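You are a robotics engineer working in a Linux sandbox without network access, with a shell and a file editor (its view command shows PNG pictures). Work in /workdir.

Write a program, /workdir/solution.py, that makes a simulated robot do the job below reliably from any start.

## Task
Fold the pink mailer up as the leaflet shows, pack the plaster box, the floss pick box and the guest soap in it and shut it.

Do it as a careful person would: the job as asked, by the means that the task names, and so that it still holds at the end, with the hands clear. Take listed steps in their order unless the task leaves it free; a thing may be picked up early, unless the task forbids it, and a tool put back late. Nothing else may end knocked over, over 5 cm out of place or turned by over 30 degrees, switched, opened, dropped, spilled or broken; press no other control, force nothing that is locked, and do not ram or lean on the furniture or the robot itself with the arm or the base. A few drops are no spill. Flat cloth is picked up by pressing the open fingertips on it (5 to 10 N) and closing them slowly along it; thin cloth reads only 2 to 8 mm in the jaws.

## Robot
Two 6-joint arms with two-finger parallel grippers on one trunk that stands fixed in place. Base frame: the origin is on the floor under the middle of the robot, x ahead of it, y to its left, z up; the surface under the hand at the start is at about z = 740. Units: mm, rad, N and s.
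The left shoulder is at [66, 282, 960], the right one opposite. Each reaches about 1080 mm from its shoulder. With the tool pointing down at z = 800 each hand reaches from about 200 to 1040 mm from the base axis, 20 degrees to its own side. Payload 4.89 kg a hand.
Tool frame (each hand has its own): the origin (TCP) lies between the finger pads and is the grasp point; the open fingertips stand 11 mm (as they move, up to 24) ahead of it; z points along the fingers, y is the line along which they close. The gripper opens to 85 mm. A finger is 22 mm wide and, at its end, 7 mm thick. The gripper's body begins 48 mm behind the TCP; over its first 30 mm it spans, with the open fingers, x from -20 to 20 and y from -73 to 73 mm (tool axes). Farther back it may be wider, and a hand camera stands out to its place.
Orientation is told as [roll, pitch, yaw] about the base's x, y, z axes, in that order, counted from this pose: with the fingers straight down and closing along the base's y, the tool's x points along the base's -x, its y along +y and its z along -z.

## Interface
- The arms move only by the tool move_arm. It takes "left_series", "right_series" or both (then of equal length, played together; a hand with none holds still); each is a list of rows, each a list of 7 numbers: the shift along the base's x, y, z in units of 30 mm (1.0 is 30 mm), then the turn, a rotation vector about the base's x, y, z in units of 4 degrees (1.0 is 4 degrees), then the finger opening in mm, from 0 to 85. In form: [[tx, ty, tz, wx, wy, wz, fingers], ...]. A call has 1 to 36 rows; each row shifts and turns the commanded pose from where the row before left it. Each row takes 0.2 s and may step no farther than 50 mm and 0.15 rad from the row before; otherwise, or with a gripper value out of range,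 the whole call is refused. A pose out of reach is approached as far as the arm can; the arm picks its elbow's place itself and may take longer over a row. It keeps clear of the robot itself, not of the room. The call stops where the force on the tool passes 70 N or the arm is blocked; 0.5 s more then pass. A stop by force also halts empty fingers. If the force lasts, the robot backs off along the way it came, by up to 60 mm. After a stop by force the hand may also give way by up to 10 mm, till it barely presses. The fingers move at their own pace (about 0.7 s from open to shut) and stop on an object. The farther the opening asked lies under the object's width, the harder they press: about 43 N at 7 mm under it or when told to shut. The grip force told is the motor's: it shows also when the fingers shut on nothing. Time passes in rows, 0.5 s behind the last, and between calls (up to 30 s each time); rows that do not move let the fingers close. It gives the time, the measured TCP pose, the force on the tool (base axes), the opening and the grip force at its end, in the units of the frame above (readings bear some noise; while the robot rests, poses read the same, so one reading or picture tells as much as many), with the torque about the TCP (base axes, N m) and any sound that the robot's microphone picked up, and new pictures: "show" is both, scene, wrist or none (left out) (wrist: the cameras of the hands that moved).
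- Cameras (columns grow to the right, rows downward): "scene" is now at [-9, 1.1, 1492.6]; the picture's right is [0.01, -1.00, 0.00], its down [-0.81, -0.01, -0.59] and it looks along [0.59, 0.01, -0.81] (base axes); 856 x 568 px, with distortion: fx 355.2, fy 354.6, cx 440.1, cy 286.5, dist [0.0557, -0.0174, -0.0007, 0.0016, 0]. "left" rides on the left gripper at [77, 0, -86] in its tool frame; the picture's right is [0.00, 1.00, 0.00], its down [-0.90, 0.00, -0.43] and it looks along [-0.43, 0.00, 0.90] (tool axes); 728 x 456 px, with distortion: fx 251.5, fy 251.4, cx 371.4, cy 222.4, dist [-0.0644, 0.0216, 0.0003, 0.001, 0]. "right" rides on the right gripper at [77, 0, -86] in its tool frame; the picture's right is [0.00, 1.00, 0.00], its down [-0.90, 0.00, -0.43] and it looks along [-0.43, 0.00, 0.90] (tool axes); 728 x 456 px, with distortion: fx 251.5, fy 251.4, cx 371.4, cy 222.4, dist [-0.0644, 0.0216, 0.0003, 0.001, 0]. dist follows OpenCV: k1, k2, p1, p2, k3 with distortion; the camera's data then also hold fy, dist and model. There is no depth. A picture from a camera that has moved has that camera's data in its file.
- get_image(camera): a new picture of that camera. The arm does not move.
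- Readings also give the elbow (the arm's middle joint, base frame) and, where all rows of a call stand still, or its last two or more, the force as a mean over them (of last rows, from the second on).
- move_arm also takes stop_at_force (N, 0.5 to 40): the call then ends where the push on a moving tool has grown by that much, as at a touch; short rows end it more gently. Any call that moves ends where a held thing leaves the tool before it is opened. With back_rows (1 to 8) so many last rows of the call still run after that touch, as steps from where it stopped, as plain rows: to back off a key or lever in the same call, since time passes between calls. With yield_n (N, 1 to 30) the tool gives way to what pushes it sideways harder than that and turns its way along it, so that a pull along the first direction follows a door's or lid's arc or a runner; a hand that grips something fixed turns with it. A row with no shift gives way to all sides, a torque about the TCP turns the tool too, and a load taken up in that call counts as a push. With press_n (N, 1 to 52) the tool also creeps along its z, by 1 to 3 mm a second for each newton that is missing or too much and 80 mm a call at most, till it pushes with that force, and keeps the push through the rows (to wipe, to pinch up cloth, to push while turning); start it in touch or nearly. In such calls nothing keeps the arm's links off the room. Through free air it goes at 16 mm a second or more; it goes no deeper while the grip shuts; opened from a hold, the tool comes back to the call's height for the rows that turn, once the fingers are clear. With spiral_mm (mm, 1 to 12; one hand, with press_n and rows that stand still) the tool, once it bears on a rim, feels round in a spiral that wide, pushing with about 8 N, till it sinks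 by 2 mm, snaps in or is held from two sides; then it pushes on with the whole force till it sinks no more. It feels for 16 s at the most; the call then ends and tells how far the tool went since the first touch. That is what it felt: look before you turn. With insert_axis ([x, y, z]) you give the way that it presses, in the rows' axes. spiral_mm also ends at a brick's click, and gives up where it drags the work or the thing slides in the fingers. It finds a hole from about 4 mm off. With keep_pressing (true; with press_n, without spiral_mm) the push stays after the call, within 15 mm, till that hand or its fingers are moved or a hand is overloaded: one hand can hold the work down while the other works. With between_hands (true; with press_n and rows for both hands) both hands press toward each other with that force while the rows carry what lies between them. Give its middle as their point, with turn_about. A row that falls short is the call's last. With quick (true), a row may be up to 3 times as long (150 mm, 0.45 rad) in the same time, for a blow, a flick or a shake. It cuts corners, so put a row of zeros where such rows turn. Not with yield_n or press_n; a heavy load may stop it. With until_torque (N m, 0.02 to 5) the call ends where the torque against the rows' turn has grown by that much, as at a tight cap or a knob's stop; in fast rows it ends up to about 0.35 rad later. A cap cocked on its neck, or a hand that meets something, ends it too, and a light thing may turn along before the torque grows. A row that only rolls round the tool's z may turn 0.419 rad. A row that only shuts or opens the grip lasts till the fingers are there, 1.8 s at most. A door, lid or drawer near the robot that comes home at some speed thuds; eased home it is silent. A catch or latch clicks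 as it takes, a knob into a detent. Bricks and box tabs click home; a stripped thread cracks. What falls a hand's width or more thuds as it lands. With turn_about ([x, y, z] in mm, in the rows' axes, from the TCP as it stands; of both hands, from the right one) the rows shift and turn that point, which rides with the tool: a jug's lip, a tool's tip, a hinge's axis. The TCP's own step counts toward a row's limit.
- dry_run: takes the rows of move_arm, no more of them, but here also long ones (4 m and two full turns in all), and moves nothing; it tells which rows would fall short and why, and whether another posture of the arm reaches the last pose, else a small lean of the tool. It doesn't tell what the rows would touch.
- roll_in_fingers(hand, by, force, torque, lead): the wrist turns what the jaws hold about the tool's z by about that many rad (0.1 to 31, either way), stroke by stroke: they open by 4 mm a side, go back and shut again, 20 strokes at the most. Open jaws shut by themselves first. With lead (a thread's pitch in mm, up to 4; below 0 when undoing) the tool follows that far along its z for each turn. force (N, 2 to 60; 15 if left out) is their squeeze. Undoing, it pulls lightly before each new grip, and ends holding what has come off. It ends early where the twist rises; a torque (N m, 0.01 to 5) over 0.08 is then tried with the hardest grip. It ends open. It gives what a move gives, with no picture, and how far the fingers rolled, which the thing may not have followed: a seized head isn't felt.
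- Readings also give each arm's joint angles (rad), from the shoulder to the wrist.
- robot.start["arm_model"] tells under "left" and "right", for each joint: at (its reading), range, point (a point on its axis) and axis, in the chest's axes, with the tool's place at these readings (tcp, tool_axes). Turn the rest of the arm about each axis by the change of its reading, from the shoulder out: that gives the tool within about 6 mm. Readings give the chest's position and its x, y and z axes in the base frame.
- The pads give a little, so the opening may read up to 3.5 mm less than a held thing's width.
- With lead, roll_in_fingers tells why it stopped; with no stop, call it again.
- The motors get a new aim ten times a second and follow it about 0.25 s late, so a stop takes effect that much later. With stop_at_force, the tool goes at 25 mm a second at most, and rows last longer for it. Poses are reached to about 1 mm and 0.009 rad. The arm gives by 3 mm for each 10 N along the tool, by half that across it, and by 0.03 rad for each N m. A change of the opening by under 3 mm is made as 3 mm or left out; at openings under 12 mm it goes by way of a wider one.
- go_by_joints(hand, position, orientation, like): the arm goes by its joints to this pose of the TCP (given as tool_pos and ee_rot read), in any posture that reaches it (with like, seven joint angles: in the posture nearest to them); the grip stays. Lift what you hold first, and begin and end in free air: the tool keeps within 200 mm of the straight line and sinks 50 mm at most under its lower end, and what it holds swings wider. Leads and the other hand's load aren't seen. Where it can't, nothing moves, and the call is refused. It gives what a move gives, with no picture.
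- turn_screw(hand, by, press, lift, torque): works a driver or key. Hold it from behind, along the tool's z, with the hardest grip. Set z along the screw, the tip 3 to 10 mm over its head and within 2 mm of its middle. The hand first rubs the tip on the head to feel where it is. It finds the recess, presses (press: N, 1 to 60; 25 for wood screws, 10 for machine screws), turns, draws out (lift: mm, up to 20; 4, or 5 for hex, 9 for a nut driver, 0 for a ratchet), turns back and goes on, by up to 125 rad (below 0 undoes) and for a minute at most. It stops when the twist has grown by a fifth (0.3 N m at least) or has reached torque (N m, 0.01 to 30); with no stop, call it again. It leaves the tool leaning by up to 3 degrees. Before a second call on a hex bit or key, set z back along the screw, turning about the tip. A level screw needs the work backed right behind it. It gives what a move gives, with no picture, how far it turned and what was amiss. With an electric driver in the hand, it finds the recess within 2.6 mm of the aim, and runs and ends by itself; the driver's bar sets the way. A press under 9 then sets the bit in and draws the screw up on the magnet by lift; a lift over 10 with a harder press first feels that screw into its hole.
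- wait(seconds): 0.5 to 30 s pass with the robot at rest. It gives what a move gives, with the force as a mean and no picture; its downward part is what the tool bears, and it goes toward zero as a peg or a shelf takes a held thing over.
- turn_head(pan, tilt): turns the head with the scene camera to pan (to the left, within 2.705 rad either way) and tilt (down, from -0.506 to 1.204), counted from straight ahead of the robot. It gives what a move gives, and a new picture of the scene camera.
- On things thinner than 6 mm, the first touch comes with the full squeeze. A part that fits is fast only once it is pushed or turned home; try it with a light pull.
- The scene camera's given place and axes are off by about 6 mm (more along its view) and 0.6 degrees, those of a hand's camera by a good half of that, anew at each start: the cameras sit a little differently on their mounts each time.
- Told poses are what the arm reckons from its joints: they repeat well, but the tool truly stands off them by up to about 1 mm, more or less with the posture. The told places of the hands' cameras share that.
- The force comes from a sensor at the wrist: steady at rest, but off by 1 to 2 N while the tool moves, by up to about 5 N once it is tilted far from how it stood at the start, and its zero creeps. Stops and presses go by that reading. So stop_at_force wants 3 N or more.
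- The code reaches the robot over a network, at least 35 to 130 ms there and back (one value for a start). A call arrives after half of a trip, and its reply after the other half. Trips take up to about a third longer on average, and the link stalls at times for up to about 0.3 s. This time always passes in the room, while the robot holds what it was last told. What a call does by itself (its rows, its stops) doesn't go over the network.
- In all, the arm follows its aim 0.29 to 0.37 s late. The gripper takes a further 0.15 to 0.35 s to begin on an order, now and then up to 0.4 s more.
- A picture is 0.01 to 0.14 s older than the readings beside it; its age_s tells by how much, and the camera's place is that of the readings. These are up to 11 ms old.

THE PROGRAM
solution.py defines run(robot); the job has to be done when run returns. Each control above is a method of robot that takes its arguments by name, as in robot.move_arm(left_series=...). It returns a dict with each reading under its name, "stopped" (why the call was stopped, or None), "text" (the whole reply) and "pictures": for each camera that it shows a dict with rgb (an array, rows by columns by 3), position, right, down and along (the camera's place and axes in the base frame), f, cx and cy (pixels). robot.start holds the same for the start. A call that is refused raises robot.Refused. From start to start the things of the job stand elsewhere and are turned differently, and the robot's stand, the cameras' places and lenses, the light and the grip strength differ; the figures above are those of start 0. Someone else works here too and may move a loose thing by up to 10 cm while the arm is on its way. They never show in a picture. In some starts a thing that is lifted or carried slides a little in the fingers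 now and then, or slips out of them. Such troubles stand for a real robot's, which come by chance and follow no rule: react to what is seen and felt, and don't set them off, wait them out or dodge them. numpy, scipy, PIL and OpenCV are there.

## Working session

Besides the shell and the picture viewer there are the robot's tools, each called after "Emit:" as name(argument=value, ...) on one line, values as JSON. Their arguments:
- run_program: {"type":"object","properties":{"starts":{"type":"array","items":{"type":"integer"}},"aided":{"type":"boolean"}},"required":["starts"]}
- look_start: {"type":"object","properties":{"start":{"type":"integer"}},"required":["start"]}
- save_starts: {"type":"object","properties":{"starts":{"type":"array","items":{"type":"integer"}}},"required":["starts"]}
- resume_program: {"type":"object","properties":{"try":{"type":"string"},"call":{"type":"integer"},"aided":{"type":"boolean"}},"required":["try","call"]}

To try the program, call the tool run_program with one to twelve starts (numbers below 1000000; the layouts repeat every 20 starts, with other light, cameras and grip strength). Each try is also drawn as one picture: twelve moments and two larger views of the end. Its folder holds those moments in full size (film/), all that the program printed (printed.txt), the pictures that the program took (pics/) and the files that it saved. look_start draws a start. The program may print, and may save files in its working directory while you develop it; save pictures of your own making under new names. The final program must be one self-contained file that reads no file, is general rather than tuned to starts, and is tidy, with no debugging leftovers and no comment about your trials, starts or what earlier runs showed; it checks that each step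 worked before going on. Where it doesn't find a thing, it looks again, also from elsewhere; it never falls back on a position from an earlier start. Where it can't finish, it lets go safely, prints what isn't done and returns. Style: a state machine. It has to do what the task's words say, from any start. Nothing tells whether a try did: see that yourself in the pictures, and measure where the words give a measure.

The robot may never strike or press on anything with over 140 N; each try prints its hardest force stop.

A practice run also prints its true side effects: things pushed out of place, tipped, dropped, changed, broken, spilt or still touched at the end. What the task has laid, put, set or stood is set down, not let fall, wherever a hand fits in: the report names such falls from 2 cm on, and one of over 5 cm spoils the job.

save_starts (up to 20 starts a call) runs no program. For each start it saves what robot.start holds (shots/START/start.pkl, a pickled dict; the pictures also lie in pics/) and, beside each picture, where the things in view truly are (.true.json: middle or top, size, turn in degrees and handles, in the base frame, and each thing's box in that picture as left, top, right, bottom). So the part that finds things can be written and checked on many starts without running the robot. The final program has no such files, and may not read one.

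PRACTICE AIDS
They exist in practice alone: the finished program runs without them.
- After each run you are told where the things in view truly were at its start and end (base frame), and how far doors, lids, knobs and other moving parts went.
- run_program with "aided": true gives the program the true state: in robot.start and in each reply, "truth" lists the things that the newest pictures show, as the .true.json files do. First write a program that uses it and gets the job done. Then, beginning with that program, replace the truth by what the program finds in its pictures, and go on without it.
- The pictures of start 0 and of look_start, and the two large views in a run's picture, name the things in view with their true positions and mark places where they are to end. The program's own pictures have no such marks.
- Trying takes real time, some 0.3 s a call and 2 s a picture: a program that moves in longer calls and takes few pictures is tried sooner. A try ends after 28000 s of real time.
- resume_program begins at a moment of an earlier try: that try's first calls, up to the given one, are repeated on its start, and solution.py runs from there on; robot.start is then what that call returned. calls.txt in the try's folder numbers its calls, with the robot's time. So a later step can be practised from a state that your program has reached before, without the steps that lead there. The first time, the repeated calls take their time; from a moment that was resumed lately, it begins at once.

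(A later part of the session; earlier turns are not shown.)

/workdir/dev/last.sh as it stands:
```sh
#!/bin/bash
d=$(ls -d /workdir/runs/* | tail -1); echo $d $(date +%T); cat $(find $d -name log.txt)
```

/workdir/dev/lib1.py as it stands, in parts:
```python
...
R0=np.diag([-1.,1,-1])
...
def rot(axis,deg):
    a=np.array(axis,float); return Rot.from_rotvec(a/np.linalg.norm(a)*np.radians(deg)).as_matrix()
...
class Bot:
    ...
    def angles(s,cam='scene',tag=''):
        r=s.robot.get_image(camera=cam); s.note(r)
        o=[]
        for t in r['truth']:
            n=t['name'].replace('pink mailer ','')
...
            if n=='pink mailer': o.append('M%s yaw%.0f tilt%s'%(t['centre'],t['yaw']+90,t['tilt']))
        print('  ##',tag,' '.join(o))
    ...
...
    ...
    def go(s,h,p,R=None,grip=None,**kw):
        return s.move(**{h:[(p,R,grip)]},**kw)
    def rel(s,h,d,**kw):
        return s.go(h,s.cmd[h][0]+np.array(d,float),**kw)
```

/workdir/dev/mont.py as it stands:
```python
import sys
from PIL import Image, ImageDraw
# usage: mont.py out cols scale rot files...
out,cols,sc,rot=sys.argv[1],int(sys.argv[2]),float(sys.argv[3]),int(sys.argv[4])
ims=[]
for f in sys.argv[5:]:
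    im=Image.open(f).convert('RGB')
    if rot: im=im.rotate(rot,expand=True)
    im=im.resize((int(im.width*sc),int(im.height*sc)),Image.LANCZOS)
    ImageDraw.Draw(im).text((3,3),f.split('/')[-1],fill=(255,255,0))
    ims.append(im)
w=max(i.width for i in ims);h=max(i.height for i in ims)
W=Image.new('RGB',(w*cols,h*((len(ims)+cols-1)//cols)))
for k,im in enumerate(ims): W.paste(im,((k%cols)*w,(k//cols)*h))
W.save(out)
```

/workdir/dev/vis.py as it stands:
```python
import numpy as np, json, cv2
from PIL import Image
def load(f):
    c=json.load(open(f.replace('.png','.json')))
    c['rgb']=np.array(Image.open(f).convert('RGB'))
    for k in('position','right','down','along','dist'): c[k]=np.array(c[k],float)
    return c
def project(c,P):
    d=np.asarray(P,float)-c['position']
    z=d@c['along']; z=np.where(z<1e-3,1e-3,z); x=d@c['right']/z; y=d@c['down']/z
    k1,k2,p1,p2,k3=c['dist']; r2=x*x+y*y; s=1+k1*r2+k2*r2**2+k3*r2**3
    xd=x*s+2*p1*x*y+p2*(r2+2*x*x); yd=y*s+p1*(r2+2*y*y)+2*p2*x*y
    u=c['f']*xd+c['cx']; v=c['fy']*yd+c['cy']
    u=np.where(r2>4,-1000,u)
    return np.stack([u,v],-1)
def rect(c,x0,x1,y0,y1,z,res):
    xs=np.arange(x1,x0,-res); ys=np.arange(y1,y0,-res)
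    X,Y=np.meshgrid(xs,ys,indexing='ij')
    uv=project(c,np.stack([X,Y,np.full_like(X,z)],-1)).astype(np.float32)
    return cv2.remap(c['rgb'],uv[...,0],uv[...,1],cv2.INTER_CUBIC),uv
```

Emit:
run_program(starts=[0], aided=true)

```text
start 0: the program ran to its end; ended at 49 s after 32 calls; force stops 0; side effects: mailer is still touched; picture: runs/004_start0/film.png
truly, at the start (base frame, mm): pink mailer middle [506.0, 311.0, 741.0], turned -90.0 degrees; plaster box middle [592.0, -132.0, 752.0], turned 140.0 degrees; pink mailer inside top [510.0, 311.0, 743.0], turned -90.0 degrees; floss pick box middle [542.0, -198.0, 752.0], turned 143.0 degrees; guest soap middle [492.0, -264.0, 753.0], turned 146.0 degrees; order tray middle [542.0, -198.0, 746.0], turned 143.0 degrees; pink mailer back wall middle [606.0, 311.0, 741.0], turned to -0.0 degrees (shut 90.0, open 0.0); grey tub middle [568.0, -475.0, 760.0], turned -90.0 degrees; pink mailer right back ear middle [605.0, 188.0, 741.0], turned to 0.0 degrees (shut 90.0, open 0.0); pink mailer right outer wall middle [507.0, 174.0, 741.0], turned to -0.0 degrees (shut 90.0, open 0.0); pink mailer front wall middle [406.0, 310.0, 741.0], turned to 0.0 degrees (shut 90.0, open 0.0); pink mailer left back ear middle [604.0, 434.0, 741.0], turned to 0.0 degrees (shut 90.0, open 0.0); pink mailer left outer wall middle [505.0, 448.0, 741.0], turned to 0.0 degrees (shut 90.0, open 0.0); pink mailer lid middle [704.0, 312.0, 741.0], turned to 0.0 degrees (shut 90.0, open 0.0); pink mailer right wall top middle [507.0, 132.0, 741.0], turned to 0.0 degrees (shut 90.0, open 0.0); pink mailer right front ear middle [408.0, 187.0, 741.0], turned to -0.0 degrees (shut 90.0, open 0.0)
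truly, at the end (base frame, mm): pink mailer middle [507.0, 311.0, 741.0], turned -90.0 degrees; pink mailer inside top [511.0, 311.0, 743.0], turned -90.0 degrees; pink mailer right outer wall middle [507.0, 174.0, 741.0], turned to 0.0 degrees (shut 90.0, open 0.0); pink mailer right back ear middle [606.0, 189.0, 741.0], turned to 0.0 degrees (shut 90.0, open 0.0); pink mailer front wall middle [407.0, 311.0, 742.0], turned to 0.0 degrees (shut 90.0, open 0.0); pink mailer back wall middle [607.0, 311.0, 741.0], turned to 0.0 degrees (shut 90.0, open 0.0); pink mailer left front ear middle [408.0, 434.0, 742.0], turned to 0.0 degrees (shut 90.0, open 0.0); pink mailer right wall top middle [507.0, 132.0, 742.0], turned to -0.0 degrees (shut 90.0, open 0.0); pink mailer right front ear middle [408.0, 189.0, 742.0], turned to 0.0 degrees (shut 90.0, open 0.0); pink mailer right inner wall middle [507.0, 91.0, 742.0], turned to -0.0 degrees (shut 90.0, open 0.0); pink mailer right lid wing middle [705.0, 195.0, 741.0], turned to 0.0 degrees (shut 90.0, open 0.0); pink mailer left outer wall middle [507.0, 448.0, 742.0], turned to -0.0 degrees (shut 90.0, open 0.0); pink mailer lid middle [706.0, 311.0, 742.0], turned to -0.0 degrees (shut 90.0, open 0.0); pink mailer left wall top middle [507.0, 490.0, 742.0], turned to 0.0 degrees (shut 90.0, open 0.0); pink mailer left back ear middle [606.0, 434.0, 742.0], turned to 0.0 degrees (shut 90.0, open 0.0); pink mailer left inner wall middle [507.0, 531.0, 742.0], turned to -0.0 degrees (shut 90.0, open 0.0)
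truly, parts that move: pink mailer back wall turns from 90 (shut) to 0 (open) degrees: -0 at the start, -0 to -0 on the way, 0 at the end; pink mailer right back ear turns from 90 (shut) to 0 (open) degrees: 0 at the start, 0 to 0 on the way, 0 at the end; pink mailer right outer wall turns from 90 (shut) to 0 (open) degrees: -0 at the start, -0 to -0 on the way, 0 at the end; pink mailer front wall turns from 90 (shut) to 0 (open) degrees: 0 at the start, 0 to 0 on the way, 0 at the end; pink mailer left back ear turns from 90 (shut) to 0 (open) degrees: 0 at the start, 0 to 0 on the way, 0 at the end; pink mailer left outer wall turns from 90 (shut) to 0 (open) degrees: 0 at the start, 0 to 0 on the way, -0 at the end; pink mailer lid turns from 90 (shut) to 0 (open) degrees: 0 at the start, 0 to 0 on the way, -0 at the end; pink mailer right wall top turns from 90 (shut) to 0 (open) degrees: 0 at the start, 0 to 0 on the way, -0 at the end
```

```bash
/workdir/dev/last.sh
```

```text
/workdir/runs/004_start0 06:45:20
above t=3 l [349.2 370.8 779.1] err[-0.5  0.2  0.1] F[ 0.2 -0.1  0.7] o0.0 | r [545.8 238.6 914.5] err[ 0.1 -0.   0.7] F[3.7 0.7 1.1] o0.0  
r down t=5 r [546.7 238.5 774. ] err[ 1.  -0.1  0.2] F[3.5 0.5 0.9] o0.0  
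r press t=6 r [546.5 238.8 770.1] err[0. 0. 0.] F[3.2 0.2 3.6] o0.0  
l near t=7 l [349.  370.2 767. ] err[-0.7 -0.4  0. ] F[0.4 0.1 0.3] o0.0  
l touch t=9 l [349.2 369.6 764. ] err[0. 0. 0.] F[0.6 0.3 0.5] o0.0 | r [546.5 238.6 769.6] err[ 0.  -0.2 -0.5] F[-0.5 -2.4 20.4] o0.0 stopped in row 8 (left hand): the force on the tool changed by as much as was asked; the c 
l up t=10 l [349.2 369.7 764.1] err[ 0.   0.1 -0.6] F[0.6 0.3 0.4] o0.0  
l edge t=13 l [356.9 370.2 764.6] err[0. 0. 0.] F[-0.3  0.1  0.4] o0.0 | r [546.9 238.7 769.6] err[ 0.4 -0.1 -0.5] F[ 0.5 -2.1 20.1] o0.0 stopped in row 11 (left hand): the force on the tool changed by as much as was asked; the  
  ##  M[507.0, 311.0, 741.0] yaw0 tilt0
th5 t=14 l [358.  369.7 770.9] err[-0.2 -0.5 -0.4] F[ 0.4  0.8 -0.3] o0.0  
  ##  M[507.0, 311.0, 741.0] yaw0 tilt0
th20 t=16 l [362.6 370.7 790.9] err[ 0.1  0.5 -0. ] F[ 0.   0.3 -0.4] o0.0  
  ##  M[507.0, 311.0, 741.0] yaw0 tilt0
th45 t=18 l [380.6 369.8 818.9] err[ 0.1 -0.4 -0.1] F[-0.7  0.3 -1.1] o0.0  
  ##  M[507.0, 311.0, 741.0] yaw0 tilt0
90 t=19 l [432.2 370.5 818.7] err[ 0.5  0.3 -0.3] F[ 0.2 -0.3 -0.9] o0.0  
  ##  M[507.0, 311.0, 741.0] yaw0 tilt0
rel t=20 l [367.2 370.1 818.6] err[ 0.5 -0.1 -0.4] F[ 0.2 -0.3  0.4] o0.0  
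  ##  M[507.0, 311.0, 741.0] yaw0 tilt0
  ##  M[507.0, 311.0, 741.0] yaw0 tilt0
120 t=33 l [457.9 370.1 808.8] err[ 0.2 -0.1 -0.2] F[-0.6 -0.3 -0.5] o0.0  
  ##  M[507.0, 311.0, 741.0] yaw0 tilt0
rel t=34 l [368.3 370.1 809.2] err[ 0.6 -0.1  0.2] F[-0.2  0.  -0.4] o0.0  
  ##  M[507.0, 311.0, 741.0] yaw0 tilt0
120 t=35 l [458.  370.3 809.2] err[0.3 0.1 0.2] F[0.  0.1 0.6] o0.0  
150 t=36 l [477.1 370.3 789.1] err[0.4 0.1 0.1] F[-0.2  0.2  0.3] o0.0  
  ##  M[507.0, 311.0, 741.0] yaw0 tilt0
120 t=37 l [458.  370.1 808.9] err[ 0.3 -0.1 -0.1] F[-0.1 -0.1  0.4] o0.0  
rel t=39 l [368.3 370.  809.2] err[ 0.6 -0.2  0.2] F[ 0.3 -0.6 -0.3] o0.0  
  ##  M[507.0, 311.0, 741.0] yaw0 tilt0
  ##  M[507.0, 311.0, 741.0] yaw0 tilt0
```

```bash
cd /workdir; cat dev/lib1.py > solution.py; cat >> solution.py <<'EOF'
def run(robot):
    b=Bot(robot)
    C=np.array([505.7,310.6,740])
    Rr=rot(X,30)@rot(Z,90)@R0
    tip=C+[10,-30,3]
    b.move(left=[(C+[-139-11-6,-25,24+15],rot(Y,-0)@R0,0)],right=[(tip+[70,0,150]-Rr[:,2]*11,Rr,85)],tag='above')
    b.go('right',tip+[70,0,10]-Rr[:,2]*11,tag='r down')
    b.rel('right',[0,0,0],press_n=30,insert_axis=[0,0,-1],keep_pressing=True,tag='r press')
    b.rel('left',[0,0,-12],tag='l near')
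    b.rel('left',[0,0,-6],step=0.7,stop_at_force=4,tag='l touch',both=True)
    b.rel('left',[0,0,0.3],tag='l up')
    b.rel('left',[12,0,0],step=1,stop_at_force=4,tag='l edge',both=True)
    b.angles('left')
    for i in range(3):
        b.rel('left',[1,0,0],tag='l push',both=True)
    b.angles('left')
    p=b.cmd['left'][0].copy()
    for th in (1,2,5,20,45):
        t=np.radians(th)
        b.go('left',p+[77*(1-np.cos(t)),0,77*np.sin(t)],tag='th%d'%th,step=6)
        b.angles('left')
EOF
```

```text
(no output)
```

Emit:
run_program(starts=[0], aided=true)

```text
start 0: the program ran to its end; ended at 23 s after 22 calls; force stops 0; side effects: mailer is still touched; mailer back is still touched; picture: runs/005_start0/film.png
truly, at the start (base frame, mm): pink mailer middle [506.0, 311.0, 741.0], turned -90.0 degrees; plaster box middle [592.0, -132.0, 752.0], turned 140.0 degrees; pink mailer inside top [510.0, 311.0, 743.0], turned -90.0 degrees; floss pick box middle [542.0, -198.0, 752.0], turned 143.0 degrees; guest soap middle [492.0, -264.0, 753.0], turned 146.0 degrees; order tray middle [542.0, -198.0, 746.0], turned 143.0 degrees; pink mailer back wall middle [606.0, 311.0, 741.0], turned to -0.0 degrees (shut 90.0, open 0.0); grey tub middle [568.0, -475.0, 760.0], turned -90.0 degrees; pink mailer right back ear middle [605.0, 188.0, 741.0], turned to 0.0 degrees (shut 90.0, open 0.0); pink mailer right outer wall middle [507.0, 174.0, 741.0], turned to -0.0 degrees (shut 90.0, open 0.0); pink mailer front wall middle [406.0, 310.0, 741.0], turned to 0.0 degrees (shut 90.0, open 0.0); pink mailer left back ear middle [604.0, 434.0, 741.0], turned to 0.0 degrees (shut 90.0, open 0.0); pink mailer left outer wall middle [505.0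, 448.0, 741.0], turned to 0.0 degrees (shut 90.0, open 0.0); pink mailer lid middle [704.0, 312.0, 741.0], turned to 0.0 degrees (shut 90.0, open 0.0); pink mailer right wall top middle [507.0, 132.0, 741.0], turned to 0.0 degrees (shut 90.0, open 0.0); pink mailer right front ear middle [408.0, 187.0, 741.0], turned to -0.0 degrees (shut 90.0, open 0.0)
truly, at the end (base frame, mm): pink mailer middle [506.0, 311.0, 741.0], turned -90.0 degrees; plaster box middle [592.0, -132.0, 752.0], turned 140.0 degrees; pink mailer inside top [510.0, 311.0, 743.0], turned -90.0 degrees; pink mailer back wall middle [607.0, 311.0, 741.0], turned to -0.0 degrees (shut 90.0, open 0.0); pink mailer front wall middle [407.0, 310.0, 742.0], turned to -0.0 degrees (shut 90.0, open 0.0); pink mailer right back ear middle [606.0, 189.0, 742.0], turned to 0.0 degrees (shut 90.0, open 0.0); pink mailer lid middle [705.0, 312.0, 742.0], turned to 0.0 degrees (shut 90.0, open 0.0); pink mailer right front ear middle [409.0, 188.0, 741.0], turned to 0.0 degrees (shut 90.0, open 0.0); pink mailer right outer wall middle [507.0, 174.0, 742.0], turned to 0.0 degrees (shut 90.0, open 0.0); pink mailer right lid wing middle [705.0, 196.0, 742.0], turned to 0.0 degrees (shut 90.0, open 0.0); pink mailer left back ear middle [604.0, 434.0, 742.0], turned to 0.0 degrees (shut 90.0, open 0.0); pink mailer right wall top middle [507.0, 132.0, 742.0], turned to -0.0 degrees (shut 90.0, open 0.0); pink mailer left front ear middle [407.0, 433.0, 742.0], turned to -0.0 degrees (shut 90.0, open 0.0); pink mailer left outer wall middle [506.0, 448.0, 742.0], turned to 0.0 degrees (shut 90.0, open 0.0); pink mailer left lid wing middle [704.0, 428.0, 742.0], turned to 0.0 degrees (shut 90.0, open 0.0);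 pink mailer right inner wall middle [508.0, 91.0, 742.0], turned to -0.0 degrees (shut 90.0, open 0.0)
truly, parts that move: pink mailer back wall turns from 90 (shut) to 0 (open) degrees: -0 at the start, -0 to -0 on the way, -0 at the end; pink mailer right back ear turns from 90 (shut) to 0 (open) degrees: 0 at the start, 0 to 0 on the way, 0 at the end; pink mailer right outer wall turns from 90 (shut) to 0 (open) degrees: -0 at the start, -0 to -0 on the way, 0 at the end; pink mailer front wall turns from 90 (shut) to 0 (open) degrees: 0 at the start, 0 to 4.2 on the way, -0 at the end; pink mailer left back ear turns from 90 (shut) to 0 (open) degrees: 0 at the start, 0 to 0 on the way, 0 at the end; pink mailer left outer wall turns from 90 (shut) to 0 (open) degrees: 0 at the start, 0 to 0 on the way, 0 at the end; pink mailer lid turns from 90 (shut) to 0 (open) degrees: 0 at the start, 0 to 0 on the way, 0 at the end; pink mailer right wall top turns from 90 (shut) to 0 (open) degrees: 0 at the start, 0 to 0 on the way, -0 at the end
```

```bash
/workdir/dev/last.sh
```

```text
/workdir/runs/005_start0 06:51:00
above t=3 l [349.  285.7 779.2] err[-0.7  0.1  0.2] F[-0.3  0.2  0.6] o0.0 | r [585.  275.4 902. ] err[-0.7  0.3 -0.5] F[3.4 0.7 1.3] o85.1  
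r down t=5 r [586.2 276.  761.8] err[ 0.5  0.9 -0.7] F[3.5 0.9 1.1] o85.1  
r press t=6 r [586.1 275.8 758.4] err[0. 0. 0.] F[3.3 0.8 5.9] o85.7  
l near t=7 l [348.7 285.1 767. ] err[-1.  -0.5  0. ] F[-0.1 -0.2  0.2] o0.0  
l touch t=9 l [349.  285.1 764.2] err[0. 0. 0.] F[0.2 0.5 1. ] o0.0 | r [586.2 275.8 757.9] err[ 0.1  0.  -0.5] F[ 0.3 -2.7 28.4] o85.7 stopped in row 7 (left hand): the force on the tool changed by as much as was asked; the c 
l up t=10 l [349.  285.1 764.3] err[ 0.   0.  -0.2] F[0.1 0.4 0.8] o0.0  
l edge t=13 l [356.8 284.7 764.5] err[0. 0. 0.] F[ 0.2 -0.1  0.7] o0.0 | r [586.2 275.8 757.9] err[ 0.1  0.  -0.5] F[ 0.6 -2.4 28.3] o85.7 stopped in row 11 (left hand): the force on the tool changed by as much as was asked; the  
  ##  M[506.0, 311.0, 741.0] yaw0 tilt0
l push t=14 l [356.9 285.2 764. ] err[-0.9  0.5 -0.5] F[-3.8 -0.9  2. ] o0.0 | r [586.2 275.8 757.9] err[ 0.1  0.  -0.5] F[ 0.6 -2.2 28. ] o85.7  
l push t=15 l [357.  285.2 764. ] err[-1.8  0.5 -0.5] F[-4.1  0.9  0.7] o0.0 | r [586.2 275.8 757.9] err[ 0.1  0.  -0.5] F[ 0.5 -2.3 28.2] o85.7  
l push t=16 l [357.1 285.2 764. ] err[-2.7  0.5 -0.5] F[-6.1  0.7  1.6] o0.0 | r [586.3 275.8 757.9] err[ 0.2  0.  -0.5] F[ 0.9 -2.3 27.9] o85.7  
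  ##  M[506.0, 311.0, 741.0] yaw0 tilt0
th1 t=17 l [357.1 285.2 764.5] err[-2.7  0.5 -1.3] F[-5.6  0.8  0.2] o0.0  
  ##  M[506.0, 311.0, 741.0] yaw0 tilt0
th2 t=18 l [357.2 285.3 765.8] err[-2.6  0.6 -1.4] F[-5.4  0.7 -0.4] o0.0  
  ##  M[506.0, 311.0, 741.0] yaw0 tilt0 F=1
th5 t=19 l [357.2 285.2 769.7] err[-2.9  0.5 -1.5] F[-4.6  0.7 -1.5] o0.0  
  ##  M[506.0, 311.0, 742.0] yaw0 tilt0 F=4
th20 t=21 l [364.3 285.1 790.6] err[-0.1  0.4 -0.2] F[-0.3 -0.1 -0.5] o0.0  
  ##  M[506.0, 311.0, 741.0] yaw0 tilt0
th45 t=23 l [382.7 284.7 818.3] err[ 0.3  0.  -0.6] F[-0.1  0.3 -0.5] o0.0  
  ##  M[506.0, 311.0, 741.0] yaw0 tilt0
```

```bash
cd /workdir; cat dev/lib1.py > solution.py; cat >> solution.py <<'EOF'
def run(robot):
    b=Bot(robot)
    C=np.array([505.7,310.6,740])
    Rr=rot(X,30)@rot(Z,90)@R0
    tip=C+[10,-30,3]
    b.move(left=[(C+[-139-11-6,-25,24+15],rot(Y,-0)@R0,0)],right=[(tip+[40,0,150]-Rr[:,2]*11,Rr,85)],tag='above')
    b.go('right',tip+[40,0,10]-Rr[:,2]*11,tag='r down')
    b.rel('right',[0,0,0],press_n=45,insert_axis=[0,0,-1],keep_pressing=True,tag='r press')
    b.rel('left',[0,0,-12],tag='l near')
    b.rel('left',[0,0,-6],step=0.7,stop_at_force=4,tag='l touch',both=True)
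    b.rel('left',[0,0,0.5],tag='l up')
    b.rel('left',[12,0,0],step=1,stop_at_force=4,tag='l edge',both=True)
    for i in range(4):
        b.rel('left',[2,0,0],tag='l push')
    b.angles('left')
    p=b.cmd['left'][0].copy()
    for th in (4,8,12,20,30,45,60):
        t=np.radians(th)
        b.go('left',p+[69*(1-np.cos(t)),0,69*np.sin(t)+1.5],tag='th%d'%th,step=6)
        b.angles('left')
    b.go('left',[C[0]-63-11,p[1],740+24+55],tag='90'); b.angles('left')
    b.rel('left',[-65,0,0],tag='rel'); b.angles('left')
    robot.wait(seconds=10); b.angles('left')
EOF
```

```text
(no output)
```

Emit:
run_program(starts=[0], aided=true)

```text
start 0: the program ran to its end; ended at 41 s after 32 calls; force stops 0; side effects: mailer is still touched; mailer back is still touched; picture: runs/006_start0/film.png
truly, at the start (base frame, mm): pink mailer middle [506.0, 311.0, 741.0], turned -90.0 degrees; plaster box middle [592.0, -132.0, 752.0], turned 140.0 degrees; pink mailer inside top [510.0, 311.0, 743.0], turned -90.0 degrees; floss pick box middle [542.0, -198.0, 752.0], turned 143.0 degrees; guest soap middle [492.0, -264.0, 753.0], turned 146.0 degrees; order tray middle [542.0, -198.0, 746.0], turned 143.0 degrees; pink mailer back wall middle [606.0, 311.0, 741.0], turned to -0.0 degrees (shut 90.0, open 0.0); grey tub middle [568.0, -475.0, 760.0], turned -90.0 degrees; pink mailer right back ear middle [605.0, 188.0, 741.0], turned to 0.0 degrees (shut 90.0, open 0.0); pink mailer right outer wall middle [507.0, 174.0, 741.0], turned to -0.0 degrees (shut 90.0, open 0.0); pink mailer front wall middle [406.0, 310.0, 741.0], turned to 0.0 degrees (shut 90.0, open 0.0); pink mailer left back ear middle [604.0, 434.0, 741.0], turned to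 0.0 degrees (shut 90.0, open 0.0); pink mailer left outer wall middle [505.0, 448.0, 741.0], turned to 0.0 degrees (shut 90.0, open 0.0); pink mailer lid middle [704.0, 312.0, 741.0], turned to 0.0 degrees (shut 90.0, open 0.0); pink mailer right wall top middle [507.0, 132.0, 741.0], turned to 0.0 degrees (shut 90.0, open 0.0); pink mailer right front ear middle [408.0, 187.0, 741.0], turned to -0.0 degrees (shut 90.0, open 0.0)
truly, at the end (base frame, mm): pink mailer middle [510.0, 311.0, 741.0], turned -90.0 degrees; plaster box middle [592.0, -132.0, 752.0], turned 140.0 degrees; pink mailer inside top [514.0, 311.0, 743.0], turned -90.0 degrees; pink mailer back wall middle [610.0, 311.0, 741.0], turned to -0.0 degrees (shut 90.0, open 0.0); pink mailer front wall middle [420.0, 310.0, 767.0], turned to 42.8 degrees (shut 90.0, open 0.0); pink mailer right back ear middle [609.0, 189.0, 742.0], turned to 0.1 degrees (shut 90.0, open 0.0); pink mailer right outer wall middle [511.0, 174.0, 742.0], turned to 0.0 degrees (shut 90.0, open 0.0); pink mailer right front ear middle [422.0, 188.0, 767.0], turned to 0.0 degrees (shut 90.0, open 0.0); pink mailer right wall top middle [511.0, 132.0, 742.0], turned to -0.0 degrees (shut 90.0, open 0.0); pink mailer lid middle [708.0, 312.0, 742.0], turned to 0.0 degrees (shut 90.0, open 0.0); pink mailer left front ear middle [420.0, 433.0, 767.0], turned to 0.0 degrees (shut 90.0, open 0.0); pink mailer left back ear middle [608.0, 434.0, 742.0], turned to 0.0 degrees (shut 90.0, open 0.0); pink mailer right lid wing middle [709.0, 196.0, 742.0], turned to 0.0 degrees (shut 90.0, open 0.0); pink mailer left outer wall middle [509.0, 448.0, 742.0], turned to 0.0 degrees (shut 90.0, open 0.0); pink mailer right inner wall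 middle [511.0, 91.0, 742.0], turned to -0.0 degrees (shut 90.0, open 0.0); pink mailer left lid wing middle [707.0, 428.0, 742.0], turned to 0.0 degrees (shut 90.0, open 0.0)
truly, parts that move: pink mailer back wall turns from 90 (shut) to 0 (open) degrees: -0 at the start, -0 to -0 on the way, -0 at the end; pink mailer right back ear turns from 90 (shut) to 0 (open) degrees: 0 at the start, 0 to 0.1 on the way, 0.1 at the end; pink mailer right outer wall turns from 90 (shut) to 0 (open) degrees: -0 at the start, -0 to -0 on the way, 0 at the end; pink mailer front wall turns from 90 (shut) to 0 (open) degrees: 0 at the start, 0 to 90.2 on the way, 42.8 at the end; pink mailer left back ear turns from 90 (shut) to 0 (open) degrees: 0 at the start, 0 to 0 on the way, 0 at the end; pink mailer left outer wall turns from 90 (shut) to 0 (open) degrees: 0 at the start, 0 to 0 on the way, 0 at the end; pink mailer lid turns from 90 (shut) to 0 (open) degrees: 0 at the start, 0 to 0 on the way, 0 at the end; pink mailer right wall top turns from 90 (shut) to 0 (open) degrees: 0 at the start, 0 to 0 on the way, -0 at the end
```

```bash
/workdir/dev/last.sh
```

```text
/workdir/runs/006_start0 06:57:46
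above t=3 l [349.1 286.  779. ] err[-0.6  0.4  0. ] F[0.1 0.  0.2] o0.0 | r [555.7 275.9 902.6] err[0.  0.8 0.1] F[3.5 0.7 1.3] o85.1  
r down t=5 r [555.6 275.9 762.1] err[-0.1  0.8 -0.4] F[3.3 1.  1.2] o85.1  
r press t=6 r [555.3 276.1 758.6] err[0. 0. 0.] F[2.6 0.2 6.5] o85.7  
l near t=8 l [349.2 285.6 766.8] err[-0.5  0.  -0.2] F[ 0.1 -0.2  0.5] o0.0  
l touch t=10 l [349.4 285.6 764.2] err[0. 0. 0.] F[ 0.  -0.3 -0.3] o0.0 | r [555.5 276.2 758.1] err[ 0.2  0.1 -0.5] F[-2.4 -4.1 33.3] o85.7 stopped in row 8 (left hand): the force on the tool changed by as much as was asked; the c 
l up t=11 l [349.4 285.6 764.4] err[ 0.   0.  -0.3] F[ 0.   0.2 -0.2] o0.0  
l edge t=14 l [356.9 285.2 764.6] err[0. 0. 0.] F[-2.2  1.   0.3] o0.0 | r [555.6 276.2 758.1] err[ 0.3  0.1 -0.5] F[-2.2 -4.1 33.5] o85.7 stopped in row 11 (left hand): the force on the tool changed by as much as was asked; the  
l push t=15 l [357.  285.2 764.3] err[-1.9  0.  -0.3] F[-5.6  0.5  2.3] o0.0  
l push t=16 l [357.3 285.1 764.4] err[-3.6 -0.1 -0.2] F[-8.7  1.   2.3] o0.0  
l push t=17 l [358.3 285.5 764.1] err[-4.6  0.3 -0.5] F[-11.4   0.9   1.9] o0.0  
l push t=18 l [360.  285.3 764. ] err[-4.9  0.1 -0.6] F[-13.6   1.    2.6] o0.0  
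  ##  M[509.0, 311.0, 741.0] yaw0 tilt0
th4 t=19 l [361.  285.6 769.3] err[-4.1  0.4 -1.6] F[-10.7   0.8  -0.8] o0.0  
  ##  M[510.0, 311.0, 741.0] yaw0 tilt0 F=4
th8 t=20 l [361.7 285.8 774.4] err[-3.9  0.6 -1.3] F[-11.5   1.5  -1.1] o0.0  
  ##  M[510.0, 311.0, 741.0] yaw0 tilt0 F=8
th12 t=21 l [362.3 285.7 778.7] err[-4.1  0.5 -1.7] F[-11.6   1.3  -1.2] o0.0  
  ##  M[510.0, 311.0, 741.0] yaw0 tilt0 F=11
th20 t=22 l [364.8 285.5 788. ] err[-4.3  0.3 -1.7] F[-11.3   1.   -1.3] o0.0  
  ##  M[510.0, 311.0, 741.0] yaw0 tilt0 F=18
th30 t=24 l [369.6 285.5 799.9] err[-4.5  0.3 -0.7] F[-13.    1.6   2.5] o0.0  
  ##  M[510.0, 311.0, 741.0] yaw0 tilt0 F=28
th45 t=26 l [380.2 285.7 815.7] err[-4.9  0.5  0.8] F[-14.3   1.2   6.7] o0.0  
  ##  M[510.0, 311.0, 741.0] yaw0 tilt0 F=42
th60 t=27 l [395.7 285.6 829.3] err[-3.7  0.4  3.4] F[-13.9   1.9  14.2] o0.0  
  ##  M[510.0, 311.0, 741.0] yaw0 tilt0 F=58
90 t=28 l [436.  285.8 841. ] err[ 4.3  0.6 22. ] F[-3.4  1.5 59.2] o0.0  
  ##  M[510.0, 311.0, 741.0] yaw0 tilt0 F=90
rel t=30 l [366.3 285.6 818. ] err[-0.4  0.4 -1. ] F[-0.2 -0.3  0.1] o0.0  
  ##  M[510.0, 311.0, 741.0] yaw0 tilt0 F=43
  ##  M[510.0, 311.0, 741.0] yaw0 tilt0 F=43
```

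```bash
cd /workdir; cat dev/lib1.py > solution.py; cat >> solution.py <<'EOF'
def run(robot):
    b=Bot(robot)
    C=np.array([509.7,310.6,740])
    b.rel('right',[0,0,30])
    Rr=rot(Y,35)@rot(X,15)@rot(Z,180)@R0
    Rr=rot(Y,30)@rot(X,20)@rot(Z,90)@R0
    tip=C+[45,-50,3]
    b.go('right',tip+[0,0,12]-Rr[:,2]*24,Rr,0,tag='r down')
    b.rel('right',[0,0,0],press_n=30,insert_axis=[0,0,-1],keep_pressing=True,tag='r press')
    y=C[1]+25
    H=np.array([C[0]-61.5,y,741.3])
    def at(th,r):
        t=np.radians(th)
        return H+[-r*np.cos(t)-1.5*np.sin(t)-11,0,r*np.sin(t)-1.5*np.cos(t)+24]
    b.move(left=[(C+[-160,25,24+60],R0),(C+[-160,25,24+35],R0)])
    for mx in (90,110,130,150,170):
        way=[(np.array([H[0]-13,y,740+24+40]),)]+[(at(t,55),) for t in range(90,mx+1,10)]
        b.move(left=way,tag='to %d'%mx,step=15); b.angles('left')
        b.move(left=way[::-1][:-1]+[(C+[-160,25,24+35],)],tag='rel',step=15); b.angles('left')
        if mx in(130,170):
            robot.wait(seconds=20); b.angles('left')
EOF
```

```text
(no output)
```

Emit:
resume_program(try="runs/006_start0", call=32, aided=true)

```text
start 0: the program ran to its end; ended at 120 s after 28 calls; force stops 1, the hardest at 70 N; side effects: mailer back is still touched; picture: runs/007_start0/film.png
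truly, at the start (base frame, mm): pink mailer middle [506.0, 311.0, 741.0], turned -90.0 degrees; plaster box middle [592.0, -132.0, 752.0], turned 140.0 degrees; pink mailer inside top [510.0, 311.0, 743.0], turned -90.0 degrees; floss pick box middle [542.0, -198.0, 752.0], turned 143.0 degrees; guest soap middle [492.0, -264.0, 753.0], turned 146.0 degrees; order tray middle [542.0, -198.0, 746.0], turned 143.0 degrees; pink mailer back wall middle [606.0, 311.0, 741.0], turned to -0.0 degrees (shut 90.0, open 0.0); grey tub middle [568.0, -475.0, 760.0], turned -90.0 degrees; pink mailer right back ear middle [605.0, 188.0, 741.0], turned to 0.0 degrees (shut 90.0, open 0.0); pink mailer right outer wall middle [507.0, 174.0, 741.0], turned to -0.0 degrees (shut 90.0, open 0.0); pink mailer front wall middle [406.0, 310.0, 741.0], turned to 0.0 degrees (shut 90.0, open 0.0); pink mailer left back ear middle [604.0, 434.0, 741.0], turned to 0.0 degrees (shut 90.0, open 0.0); pink mailer left outer wall middle [505.0, 448.0, 741.0], turned to 0.0 degrees (shut 90.0, open 0.0); pink mailer lid middle [704.0, 312.0, 741.0], turned to 0.0 degrees (shut 90.0, open 0.0); pink mailer right wall top middle [507.0, 132.0, 741.0], turned to 0.0 degrees (shut 90.0, open 0.0); pink mailer right front ear middle [408.0, 187.0, 741.0], turned to -0.0 degrees (shut 90.0, open 0.0)
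truly, at the end (base frame, mm): pink mailer middle [505.0, 310.0, 742.0], turned -104.0 degrees; pink mailer inside top [509.0, 309.0, 743.0], turned -104.0 degrees; pink mailer back wall middle [603.0, 286.0, 741.0], turned to -0.0 degrees (shut 90.0, open 0.0); pink mailer right back ear middle [571.0, 167.0, 742.0], turned to 0.9 degrees (shut 90.0, open 0.0); pink mailer front wall middle [442.0, 326.0, 780.0], turned to 84.4 degrees (shut 90.0, open 0.0); pink mailer right outer wall middle [472.0, 177.0, 742.0], turned to 0.1 degrees (shut 90.0, open 0.0); pink mailer lid middle [698.0, 262.0, 742.0], turned to 0.0 degrees (shut 90.0, open 0.0); pink mailer right front ear middle [408.0, 209.0, 778.0], turned to -10.4 degrees (shut 90.0, open 0.0); pink mailer right lid wing middle [669.0, 149.0, 742.0], turned to 0.1 degrees (shut 90.0, open 0.0); pink mailer right wall top middle [462.0, 137.0, 742.0], turned to -0.0 degrees (shut 90.0, open 0.0); pink mailer left front ear middle [467.0, 446.0, 778.0], turned to -10.4 degrees (shut 90.0, open 0.0); pink mailer left back ear middle [631.0, 405.0, 742.0], turned to 0.5 degrees (shut 90.0, open 0.0); pink mailer right inner wall middle [452.0, 97.0, 742.0], turned to -0.0 degrees (shut 90.0, open 0.0); pink mailer left outer wall middle [539.0, 443.0, 742.0], turned to 0.1 degrees (shut 90.0, open 0.0); pink mailer left lid wing middle [726.0, 374.0, 742.0], turned to 0.2 degrees (shut 90.0, open 0.0); pink mailer tuck flap middle [790.0, 239.0, 742.0], turned to -0.0 degrees (shut 90.0, open 0.0)
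truly, parts that move: pink mailer back wall turns from 90 (shut) to 0 (open) degrees: -0 at the start, -0 to 5.9 on the way, -0 at the end; pink mailer right back ear turns from 90 (shut) to 0 (open) degrees: 0 at the start, 0 to 0.9 on the way, 0.9 at the end; pink mailer right outer wall turns from 90 (shut) to 0 (open) degrees: -0 at the start, -0 to 1.2 on the way, 0.1 at the end; pink mailer front wall turns from 90 (shut) to 0 (open) degrees: 0 at the start, 0 to 146.2 on the way, 84.4 at the end; pink mailer left back ear turns from 90 (shut) to 0 (open) degrees: 0 at the start, 0 to 0.5 on the way, 0.5 at the end; pink mailer left outer wall turns from 90 (shut) to 0 (open) degrees: 0 at the start, 0 to 1.1 on the way, 0.1 at the end; pink mailer lid turns from 90 (shut) to 0 (open) degrees: 0 at the start, 0 to 0 on the way, 0 at the end; pink mailer right wall top turns from 90 (shut) to 0 (open) degrees: 0 at the start, 0 to 0 on the way, -0 at the end
```

```bash
/workdir/dev/last.sh
```

```text
/workdir/runs/007_start0 07:15:31
r down t=44 r [565.7 253.9 766.9] err[-0.3  1.5 -7.6] F[ 3.   7.5 13.1] o0.0  
r press t=44 r [565.8 253.9 766.7] err[0. 0. 0.] F[ 0.9  5.  24. ] o0.0  
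to 90 t=48 l [435.  335.9 819.6] err[-0.7  0.3 -0.7] F[-2.8  0.5  0.1] o0.0  
  ##  M[483.0, 301.0, 748.0] yaw-3 tilt6 F=114 B=6 row=1 low=1
rel t=50 l [350.  335.6 799. ] err[0.3 0.  0. ] F[0.3 0.3 0. ] o0.0  
  ##  M[483.0, 301.0, 742.0] yaw-3 tilt0 F=60
to 110 t=53 l [454.3 335.8 817.3] err[-0.3  0.2 -0.2] F[-3.3  0.3  1. ] o0.0  
  ##  M[483.0, 301.0, 747.0] yaw-3 tilt5 F=132 B=5 lfe=-1 row=1 low=1 rfe=-1
rel t=56 l [349.8 335.6 799.2] err[0.1 0.  0.2] F[ 0.2  0.1 -0.5] o0.0  
  ##  M[483.0, 301.0, 742.0] yaw-3 tilt0 F=68 lfe=-1 rfe=-1
to 130 t=59 l [467.9 336.7 809.5] err[-3.5  1.1  1.1] F[-11.8   2.8   5.6] o0.0  
  ##  M[488.0, 304.0, 744.0] yaw-6 tilt3 F=141 B=3 lfe=-7 rfe=-7
rel t=62 l [349.9 335.5 799.3] err[ 0.2 -0.1  0.3] F[0.5 0.6 0.7] o0.0  
  ##  M[488.0, 304.0, 742.0] yaw-6 tilt0 F=75 lfe=-1 rfe=-1
  ##  M[487.0, 304.0, 742.0] yaw-6 tilt0 F=75 lfe=-1 rfe=-1
to 150 t=87 l [478.8 337.1 801.1] err[-5.3  1.5  7. ] F[-22.6   7.1  23.6] o0.0  
  ##  M[497.0, 307.0, 741.0] yaw-11 tilt0 F=145 lfe=-13 rfe=-13
rel t=90 l [349.8 335.9 799.4] err[0.1 0.3 0.4] F[ 0.4  0.  -0.5] o0.0  
  ##  M[497.0, 308.0, 742.0] yaw-11 tilt0 F=80 lfe=-6 rfe=-6
to 170 t=95 l [485.8 336.3 797.9] err[0. 0. 0.] F[-6.2  1.2 11.9] o0.0 stopped in row 16 (left hand): the force on the tool passed its limit at 70 N (the reading ['stops so far: 1, the hardest at 70 N']
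  ##  M[505.0, 310.0, 741.0] yaw-14 tilt0 F=146 rbe=1 lfe=-21 rfe=-21
rel t=100 l [349.1 335.3 795.9] err[-0.6 -0.3 -3.1] F[ 0.8 -0.6  0.2] o0.0  ['stops so far: 1, the hardest at 70 N']
  ##  M[505.0, 310.0, 742.0] yaw-14 tilt0 rbe=1 F=84 rfe=-10 lfe=-10
  ##  M[505.0, 310.0, 742.0] yaw-14 tilt0 rbe=1 F=84 rfe=-10 lfe=-10
```

```bash
cd /workdir
cat > dev/lib2.py <<'EOF'
import numpy as np, json, time
from scipy.spatial.transform import Rotation as Rot
np.set_printoptions(precision=1,suppress=True,linewidth=200)
R0=np.diag([-1.,1,-1])
X,Y,Z=np.eye(3)
A=lambda *v:np.array(v,float)
sin=lambda d:np.sin(np.radians(d)); cos=lambda d:np.cos(np.radians(d))
def rot(axis,deg):
    a=np.array(axis,float); return Rot.from_rotvec(a/np.linalg.norm(a)*np.radians(deg)).as_matrix()
def ori(yaw=0,lu=0,lv=0):
    """yaw about w; then the wrist leans toward +u by lu and toward +v by lv"""
    l=np.hypot(lu,lv); R=rot(Z,yaw)@R0
    return R if l<1e-6 else rot([-lv,lu,0],l)@R
def tipz(o): return 11+np.sqrt(57.5**2-(37-(85-o)/2)**2)-44
def pose_of(r,h):
    return np.array(r[h+'_tool_pos'],float), Rot.from_euler('xyz',r[h+'_ee_rot']).as_matrix()@R0
LOG=open('log.txt','w')
def print(*a):
    LOG.write(' '.join(str(x) for x in a)+'\n'); LOG.flush()
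SHORT={'front wall':'F','back wall':'B','lid':'lid','tuck flap':'flap'}
H=('left','right')
class Bot:
    def __init__(s,robot):
        s.robot=robot; s.r=robot.start; s.n=0
        s.cmd={h:pose_of(s.r,h) for h in H}
        s.grip={h:float(np.clip(s.r[h+'_opening'],0,85)) for h in H}
        for h in H:
            if s.grip[h]<2: s.grip[h]=0
        s.T={}; s.C=A(0,0,740); s.M=np.eye(3); s.ang={}
        s.note(robot.start)
    def note(s,r):
        for t in r.get('truth',[]):
            n=t['name'].replace('pink mailer ',''); s.T[n]=t
            if 'now' in t: s.ang[SHORT.get(n,''.join(w[0] for w in n.split()))]=t['now']
    def angles(s,cam='scene',tag='',frame=False):
        r=s.robot.get_image(camera=cam); s.note(r); s.n+=1
        o=[]
        for t in r['truth']:
            n=t['name'].replace('pink mailer ','')
            if 'now' in t and abs(t['now'])>0.6: o.append(SHORT.get(n,''.join(w[0] for w in n.split()))+'=%.0f'%t['now'])
            if n=='pink mailer': o.append('M%s yaw%.0f tilt%s'%([int(v) for v in t['centre']],t['yaw']+90,t['tilt']))
        print('  #%d'%s.n,tag,' '.join(o))
        if frame: s.frame()
    def frame(s):
        m=s.T['pink mailer']; s.C=A(*m['centre'][:2],740); s.M=rot(Z,m['yaw']+90)
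    def W(s,p): return s.C+s.M@np.array(p,float)
    def pose(s,p,R,o=0,f=(0,0,0)):
        """the point f of the fingertips' end plane stands at p (mailer frame)"""
        return (s.W(p-R@(A(*f)+[0,0,tipz(o)])),s.M@R,o)
    def tip(s,h):
        p,R=pose_of(s.r,h); return s.M.T@(p+R[:,2]*tipz(np.clip(s.r[h+'_opening'],0,85))-s.C)
    def rows(s,h,way,step=45,rstep=0.14):
        p0,Rr=s.cmd[h]; rows=[]
        for w in way:
            p=np.array(w[0],float); R=Rr if len(w)<2 or w[1] is None else w[1]
            if len(w)>2 and w[2] is not None: s.grip[h]=w[2]
            rv=Rot.from_matrix(R@Rr.T).as_rotvec()
            n=int(max(1,np.ceil(np.linalg.norm(p-p0)/(w[3] if len(w)>3 else step)),np.ceil(np.linalg.norm(rv)/rstep)))
            rows+=[[float(v) for v in list((p-p0)/n/30)+list(np.degrees(rv)/n/4)+[s.grip[h]]]]*n
            p0,Rr=p,R
        s.cmd[h]=(p0,Rr)
        return rows
    def move(s,left=None,right=None,step=45,show=None,tag=None,both=False,**kw):
        ser={h:s.rows(h,w,step) for h,w in(('left',left),('right',right)) if w}
        n=max(len(v) for v in ser.values())
        for h in ser: ser[h]=ser[h]+[[0]*6+[s.grip[h]]]*(n-len(ser[h]))
        for i in range(0,n,36):
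            a={h+'_series':v[i:i+36] for h,v in ser.items()}
            if show and i+36>=n: a['show']=show
            s.r=s.robot.move_arm(**a,**kw); s.note(s.r); s.n+=1
            extra=[l for l in s.r['text'].split('\n')[2:] if not l.startswith(('left','right','chest','head','stop','clock'))]
            if extra: print('   !!',extra)
            if s.r['stopped']: break
        if s.r['stopped'] or 'press_n' in kw:
            for h in ser: s.cmd[h]=(pose_of(s.r,h)[0],s.cmd[h][1] if 'stop_at_force' in kw or 'press_n' in kw else pose_of(s.r,h)[1])
        bad=s.r['stopped'] and 'as was asked' not in s.r['stopped']
        if tag is not None or bad:
            print(s.n,tag,' | '.join('%s tip%s e%s F%s%s'%(h[0],s.tip(h),s.M.T@(s.r[h+'_tool_pos']-s.cmd[h][0]),s.M.T@np.array(s.r[h+'_force']),' o%.1f'%s.r[h+'_opening'] if s.grip[h] not in(0,85) or 2<s.r[h+'_opening']<83 else '') for h in (H if both else ser)),s.r['stopped'][:200] if bad else 'touch' if s.r['stopped'] else '')
        return s.r
    def go(s,h,*way,**kw): return s.move(**{h:list(way)},**kw)
    def rel(s,h,d,**kw): return s.go(h,(s.cmd[h][0]+s.M@np.array(d,float),),**kw)
    def sync(s,h): s.cmd[h]=pose_of(s.r,h)
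    def hold(s,h,u,v,R,f=30,o=0,high=120):
        low=11*abs(R[2,0])+(o/2+7)*abs(R[2,1])
        s.go(h,s.pose(A(u,v,high),R,o),s.pose(A(u,v,low+6),R,o))
        s.go(h,(s.cmd[h][0],),(s.cmd[h][0],),(s.cmd[h][0],),press_n=f,insert_axis=[0,0,-1],keep_pressing=True,tag='hold')
    def unhold(s,h,up=40):
        s.rel(h,[0,0,up]); s.sync(h)
    def lift(s,h,hinge,d,L,R,push,to,high=60,half=11):
        """friction lift: hinge point (u,v), d outward direction, L hinge to edge"""
        hinge=A(*hinge,0); d=A(*d,0)
        s.go(h,s.pose(hinge+d*(L+half+5)+[0,0,high],R),s.pose(hinge+d*(L+half+5)+[0,0,3],R))
        s.rel(h,[0,0,-6],step=0.7,stop_at_force=4,tag='table')
        s.rel(h,[0,0,0.5])
        p=s.cmd[h][0]-s.M@d*5
        s.go(h,(p-s.M@d*push,),step=3,tag='edge')
        way=[(p+s.M@(d*((L-push)*cos(t)-L)+Z*((L-push)*sin(t)+1.5)),) for t in np.linspace(0,to,int(to*L/57/6)+2)[1:]]
        s.go(h,*way,tag='arc')
EOF
cat dev/lib2.py > solution.py; cat >> solution.py <<'EOF'
def run(robot):
    b=Bot(robot); b.frame()
    b.hold('right',-20,-140,ori(0,0,-40),high=150)
    # back wall by the flap's tip
    b.lift('left',(61.5,0),(1,0),267.5,ori(0),3,20)
    b.angles('left')
    for th in (40,60):
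        b.go('left',*[b.pose(A(61.5+262*cos(t)+11,0,262*sin(t)),ori(0)) for t in np.linspace(th-18,th,10)],tag='th'); b.angles('left')
    b.rel('left',[0,0,30]); b.angles('scene')
    b.rel('left',[0,0,30]); b.angles('left')
EOF
```

```text
(no output)
```

Emit:
run_program(starts=[0], aided=true)

```text
start 0: the program ran to its end; ended at 26 s after 16 calls; force stops 0; side effects: mailer right side is still touched; picture: runs/008_start0/film.png
truly, at the start (base frame, mm): pink mailer middle [506.0, 311.0, 741.0], turned -90.0 degrees; plaster box middle [592.0, -132.0, 752.0], turned 140.0 degrees; pink mailer inside top [510.0, 311.0, 743.0], turned -90.0 degrees; floss pick box middle [542.0, -198.0, 752.0], turned 143.0 degrees; guest soap middle [492.0, -264.0, 753.0], turned 146.0 degrees; order tray middle [542.0, -198.0, 746.0], turned 143.0 degrees; pink mailer back wall middle [606.0, 311.0, 741.0], turned to -0.0 degrees (shut 90.0, open 0.0); grey tub middle [568.0, -475.0, 760.0], turned -90.0 degrees; pink mailer right back ear middle [605.0, 188.0, 741.0], turned to 0.0 degrees (shut 90.0, open 0.0); pink mailer right outer wall middle [507.0, 174.0, 741.0], turned to -0.0 degrees (shut 90.0, open 0.0); pink mailer front wall middle [406.0, 310.0, 741.0], turned to 0.0 degrees (shut 90.0, open 0.0); pink mailer left back ear middle [604.0, 434.0, 741.0], turned to 0.0 degrees (shut 90.0, open 0.0); pink mailer left outer wall middle [505.0, 448.0, 741.0], turned to 0.0 degrees (shut 90.0, open 0.0); pink mailer lid middle [704.0, 312.0, 741.0], turned to 0.0 degrees (shut 90.0, open 0.0); pink mailer right wall top middle [507.0, 132.0, 741.0], turned to 0.0 degrees (shut 90.0, open 0.0); pink mailer right front ear middle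 [408.0, 187.0, 741.0], turned to -0.0 degrees (shut 90.0, open 0.0)
truly, at the end (base frame, mm): pink mailer middle [506.0, 311.0, 742.0], turned -89.0 degrees; plaster box middle [592.0, -132.0, 752.0], turned 140.0 degrees; pink mailer inside top [510.0, 311.0, 743.0], turned -89.0 degrees; floss pick box middle [542.0, -198.0, 752.0], turned 143.0 degrees; guest soap middle [492.0, -264.0, 753.0], turned 146.0 degrees; pink mailer right outer wall middle [507.0, 174.0, 741.0], turned to -0.0 degrees (shut 90.0, open 0.0); pink mailer right wall top middle [507.0, 132.0, 741.0], turned to 0.5 degrees (shut 90.0, open 0.0); pink mailer right inner wall middle [508.0, 91.0, 742.0], turned to -0.0 degrees (shut 90.0, open 0.0); pink mailer right front ear middle [408.0, 187.0, 742.0], turned to 0.0 degrees (shut 90.0, open 0.0); pink mailer right back ear middle [605.0, 189.0, 742.0], turned to -0.0 degrees (shut 90.0, open 0.0); pink mailer front wall middle [406.0, 310.0, 742.0], turned to 0.0 degrees (shut 90.0, open 0.0); pink mailer back wall middle [606.0, 312.0, 742.0], turned to 0.6 degrees (shut 90.0, open 0.0); pink mailer right lid wing middle [705.0, 197.0, 742.0], turned to -0.2 degrees (shut 90.0, open 0.0); pink mailer lid middle [704.0, 313.0, 742.0], turned to -0.8 degrees (shut 90.0, open 0.0); pink mailer left front ear middle [406.0, 433.0, 742.0], turned to 0.0 degrees (shut 90.0, open 0.0); pink mailer left outer wall middle [504.0, 448.0, 742.0], turned to -0.0 degrees (shut 90.0, open 0.0)
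truly, parts that move: pink mailer back wall turns from 90 (shut) to 0 (open) degrees: -0 at the start, -0 to 0.6 on the way, 0.6 at the end; pink mailer right back ear turns from 90 (shut) to 0 (open) degrees: 0 at the start, 0 to 0 on the way, -0 at the end; pink mailer right outer wall turns from 90 (shut) to 0 (open) degrees: -0 at the start, -0 to -0 on the way, -0 at the end; pink mailer front wall turns from 90 (shut) to 0 (open) degrees: 0 at the start, 0 to 0 on the way, 0 at the end; pink mailer left back ear turns from 90 (shut) to 0 (open) degrees: 0 at the start, 0 to 0 on the way, 0 at the end; pink mailer left outer wall turns from 90 (shut) to 0 (open) degrees: 0 at the start, 0 to 0 on the way, -0 at the end; pink mailer lid turns from 90 (shut) to 0 (open) degrees: 0 at the start, -0.9 to 0.3 on the way, -0.8 at the end; pink mailer right wall top turns from 90 (shut) to 0 (open) degrees: 0 at the start, 0 to 0.5 on the way, 0.5 at the end
```

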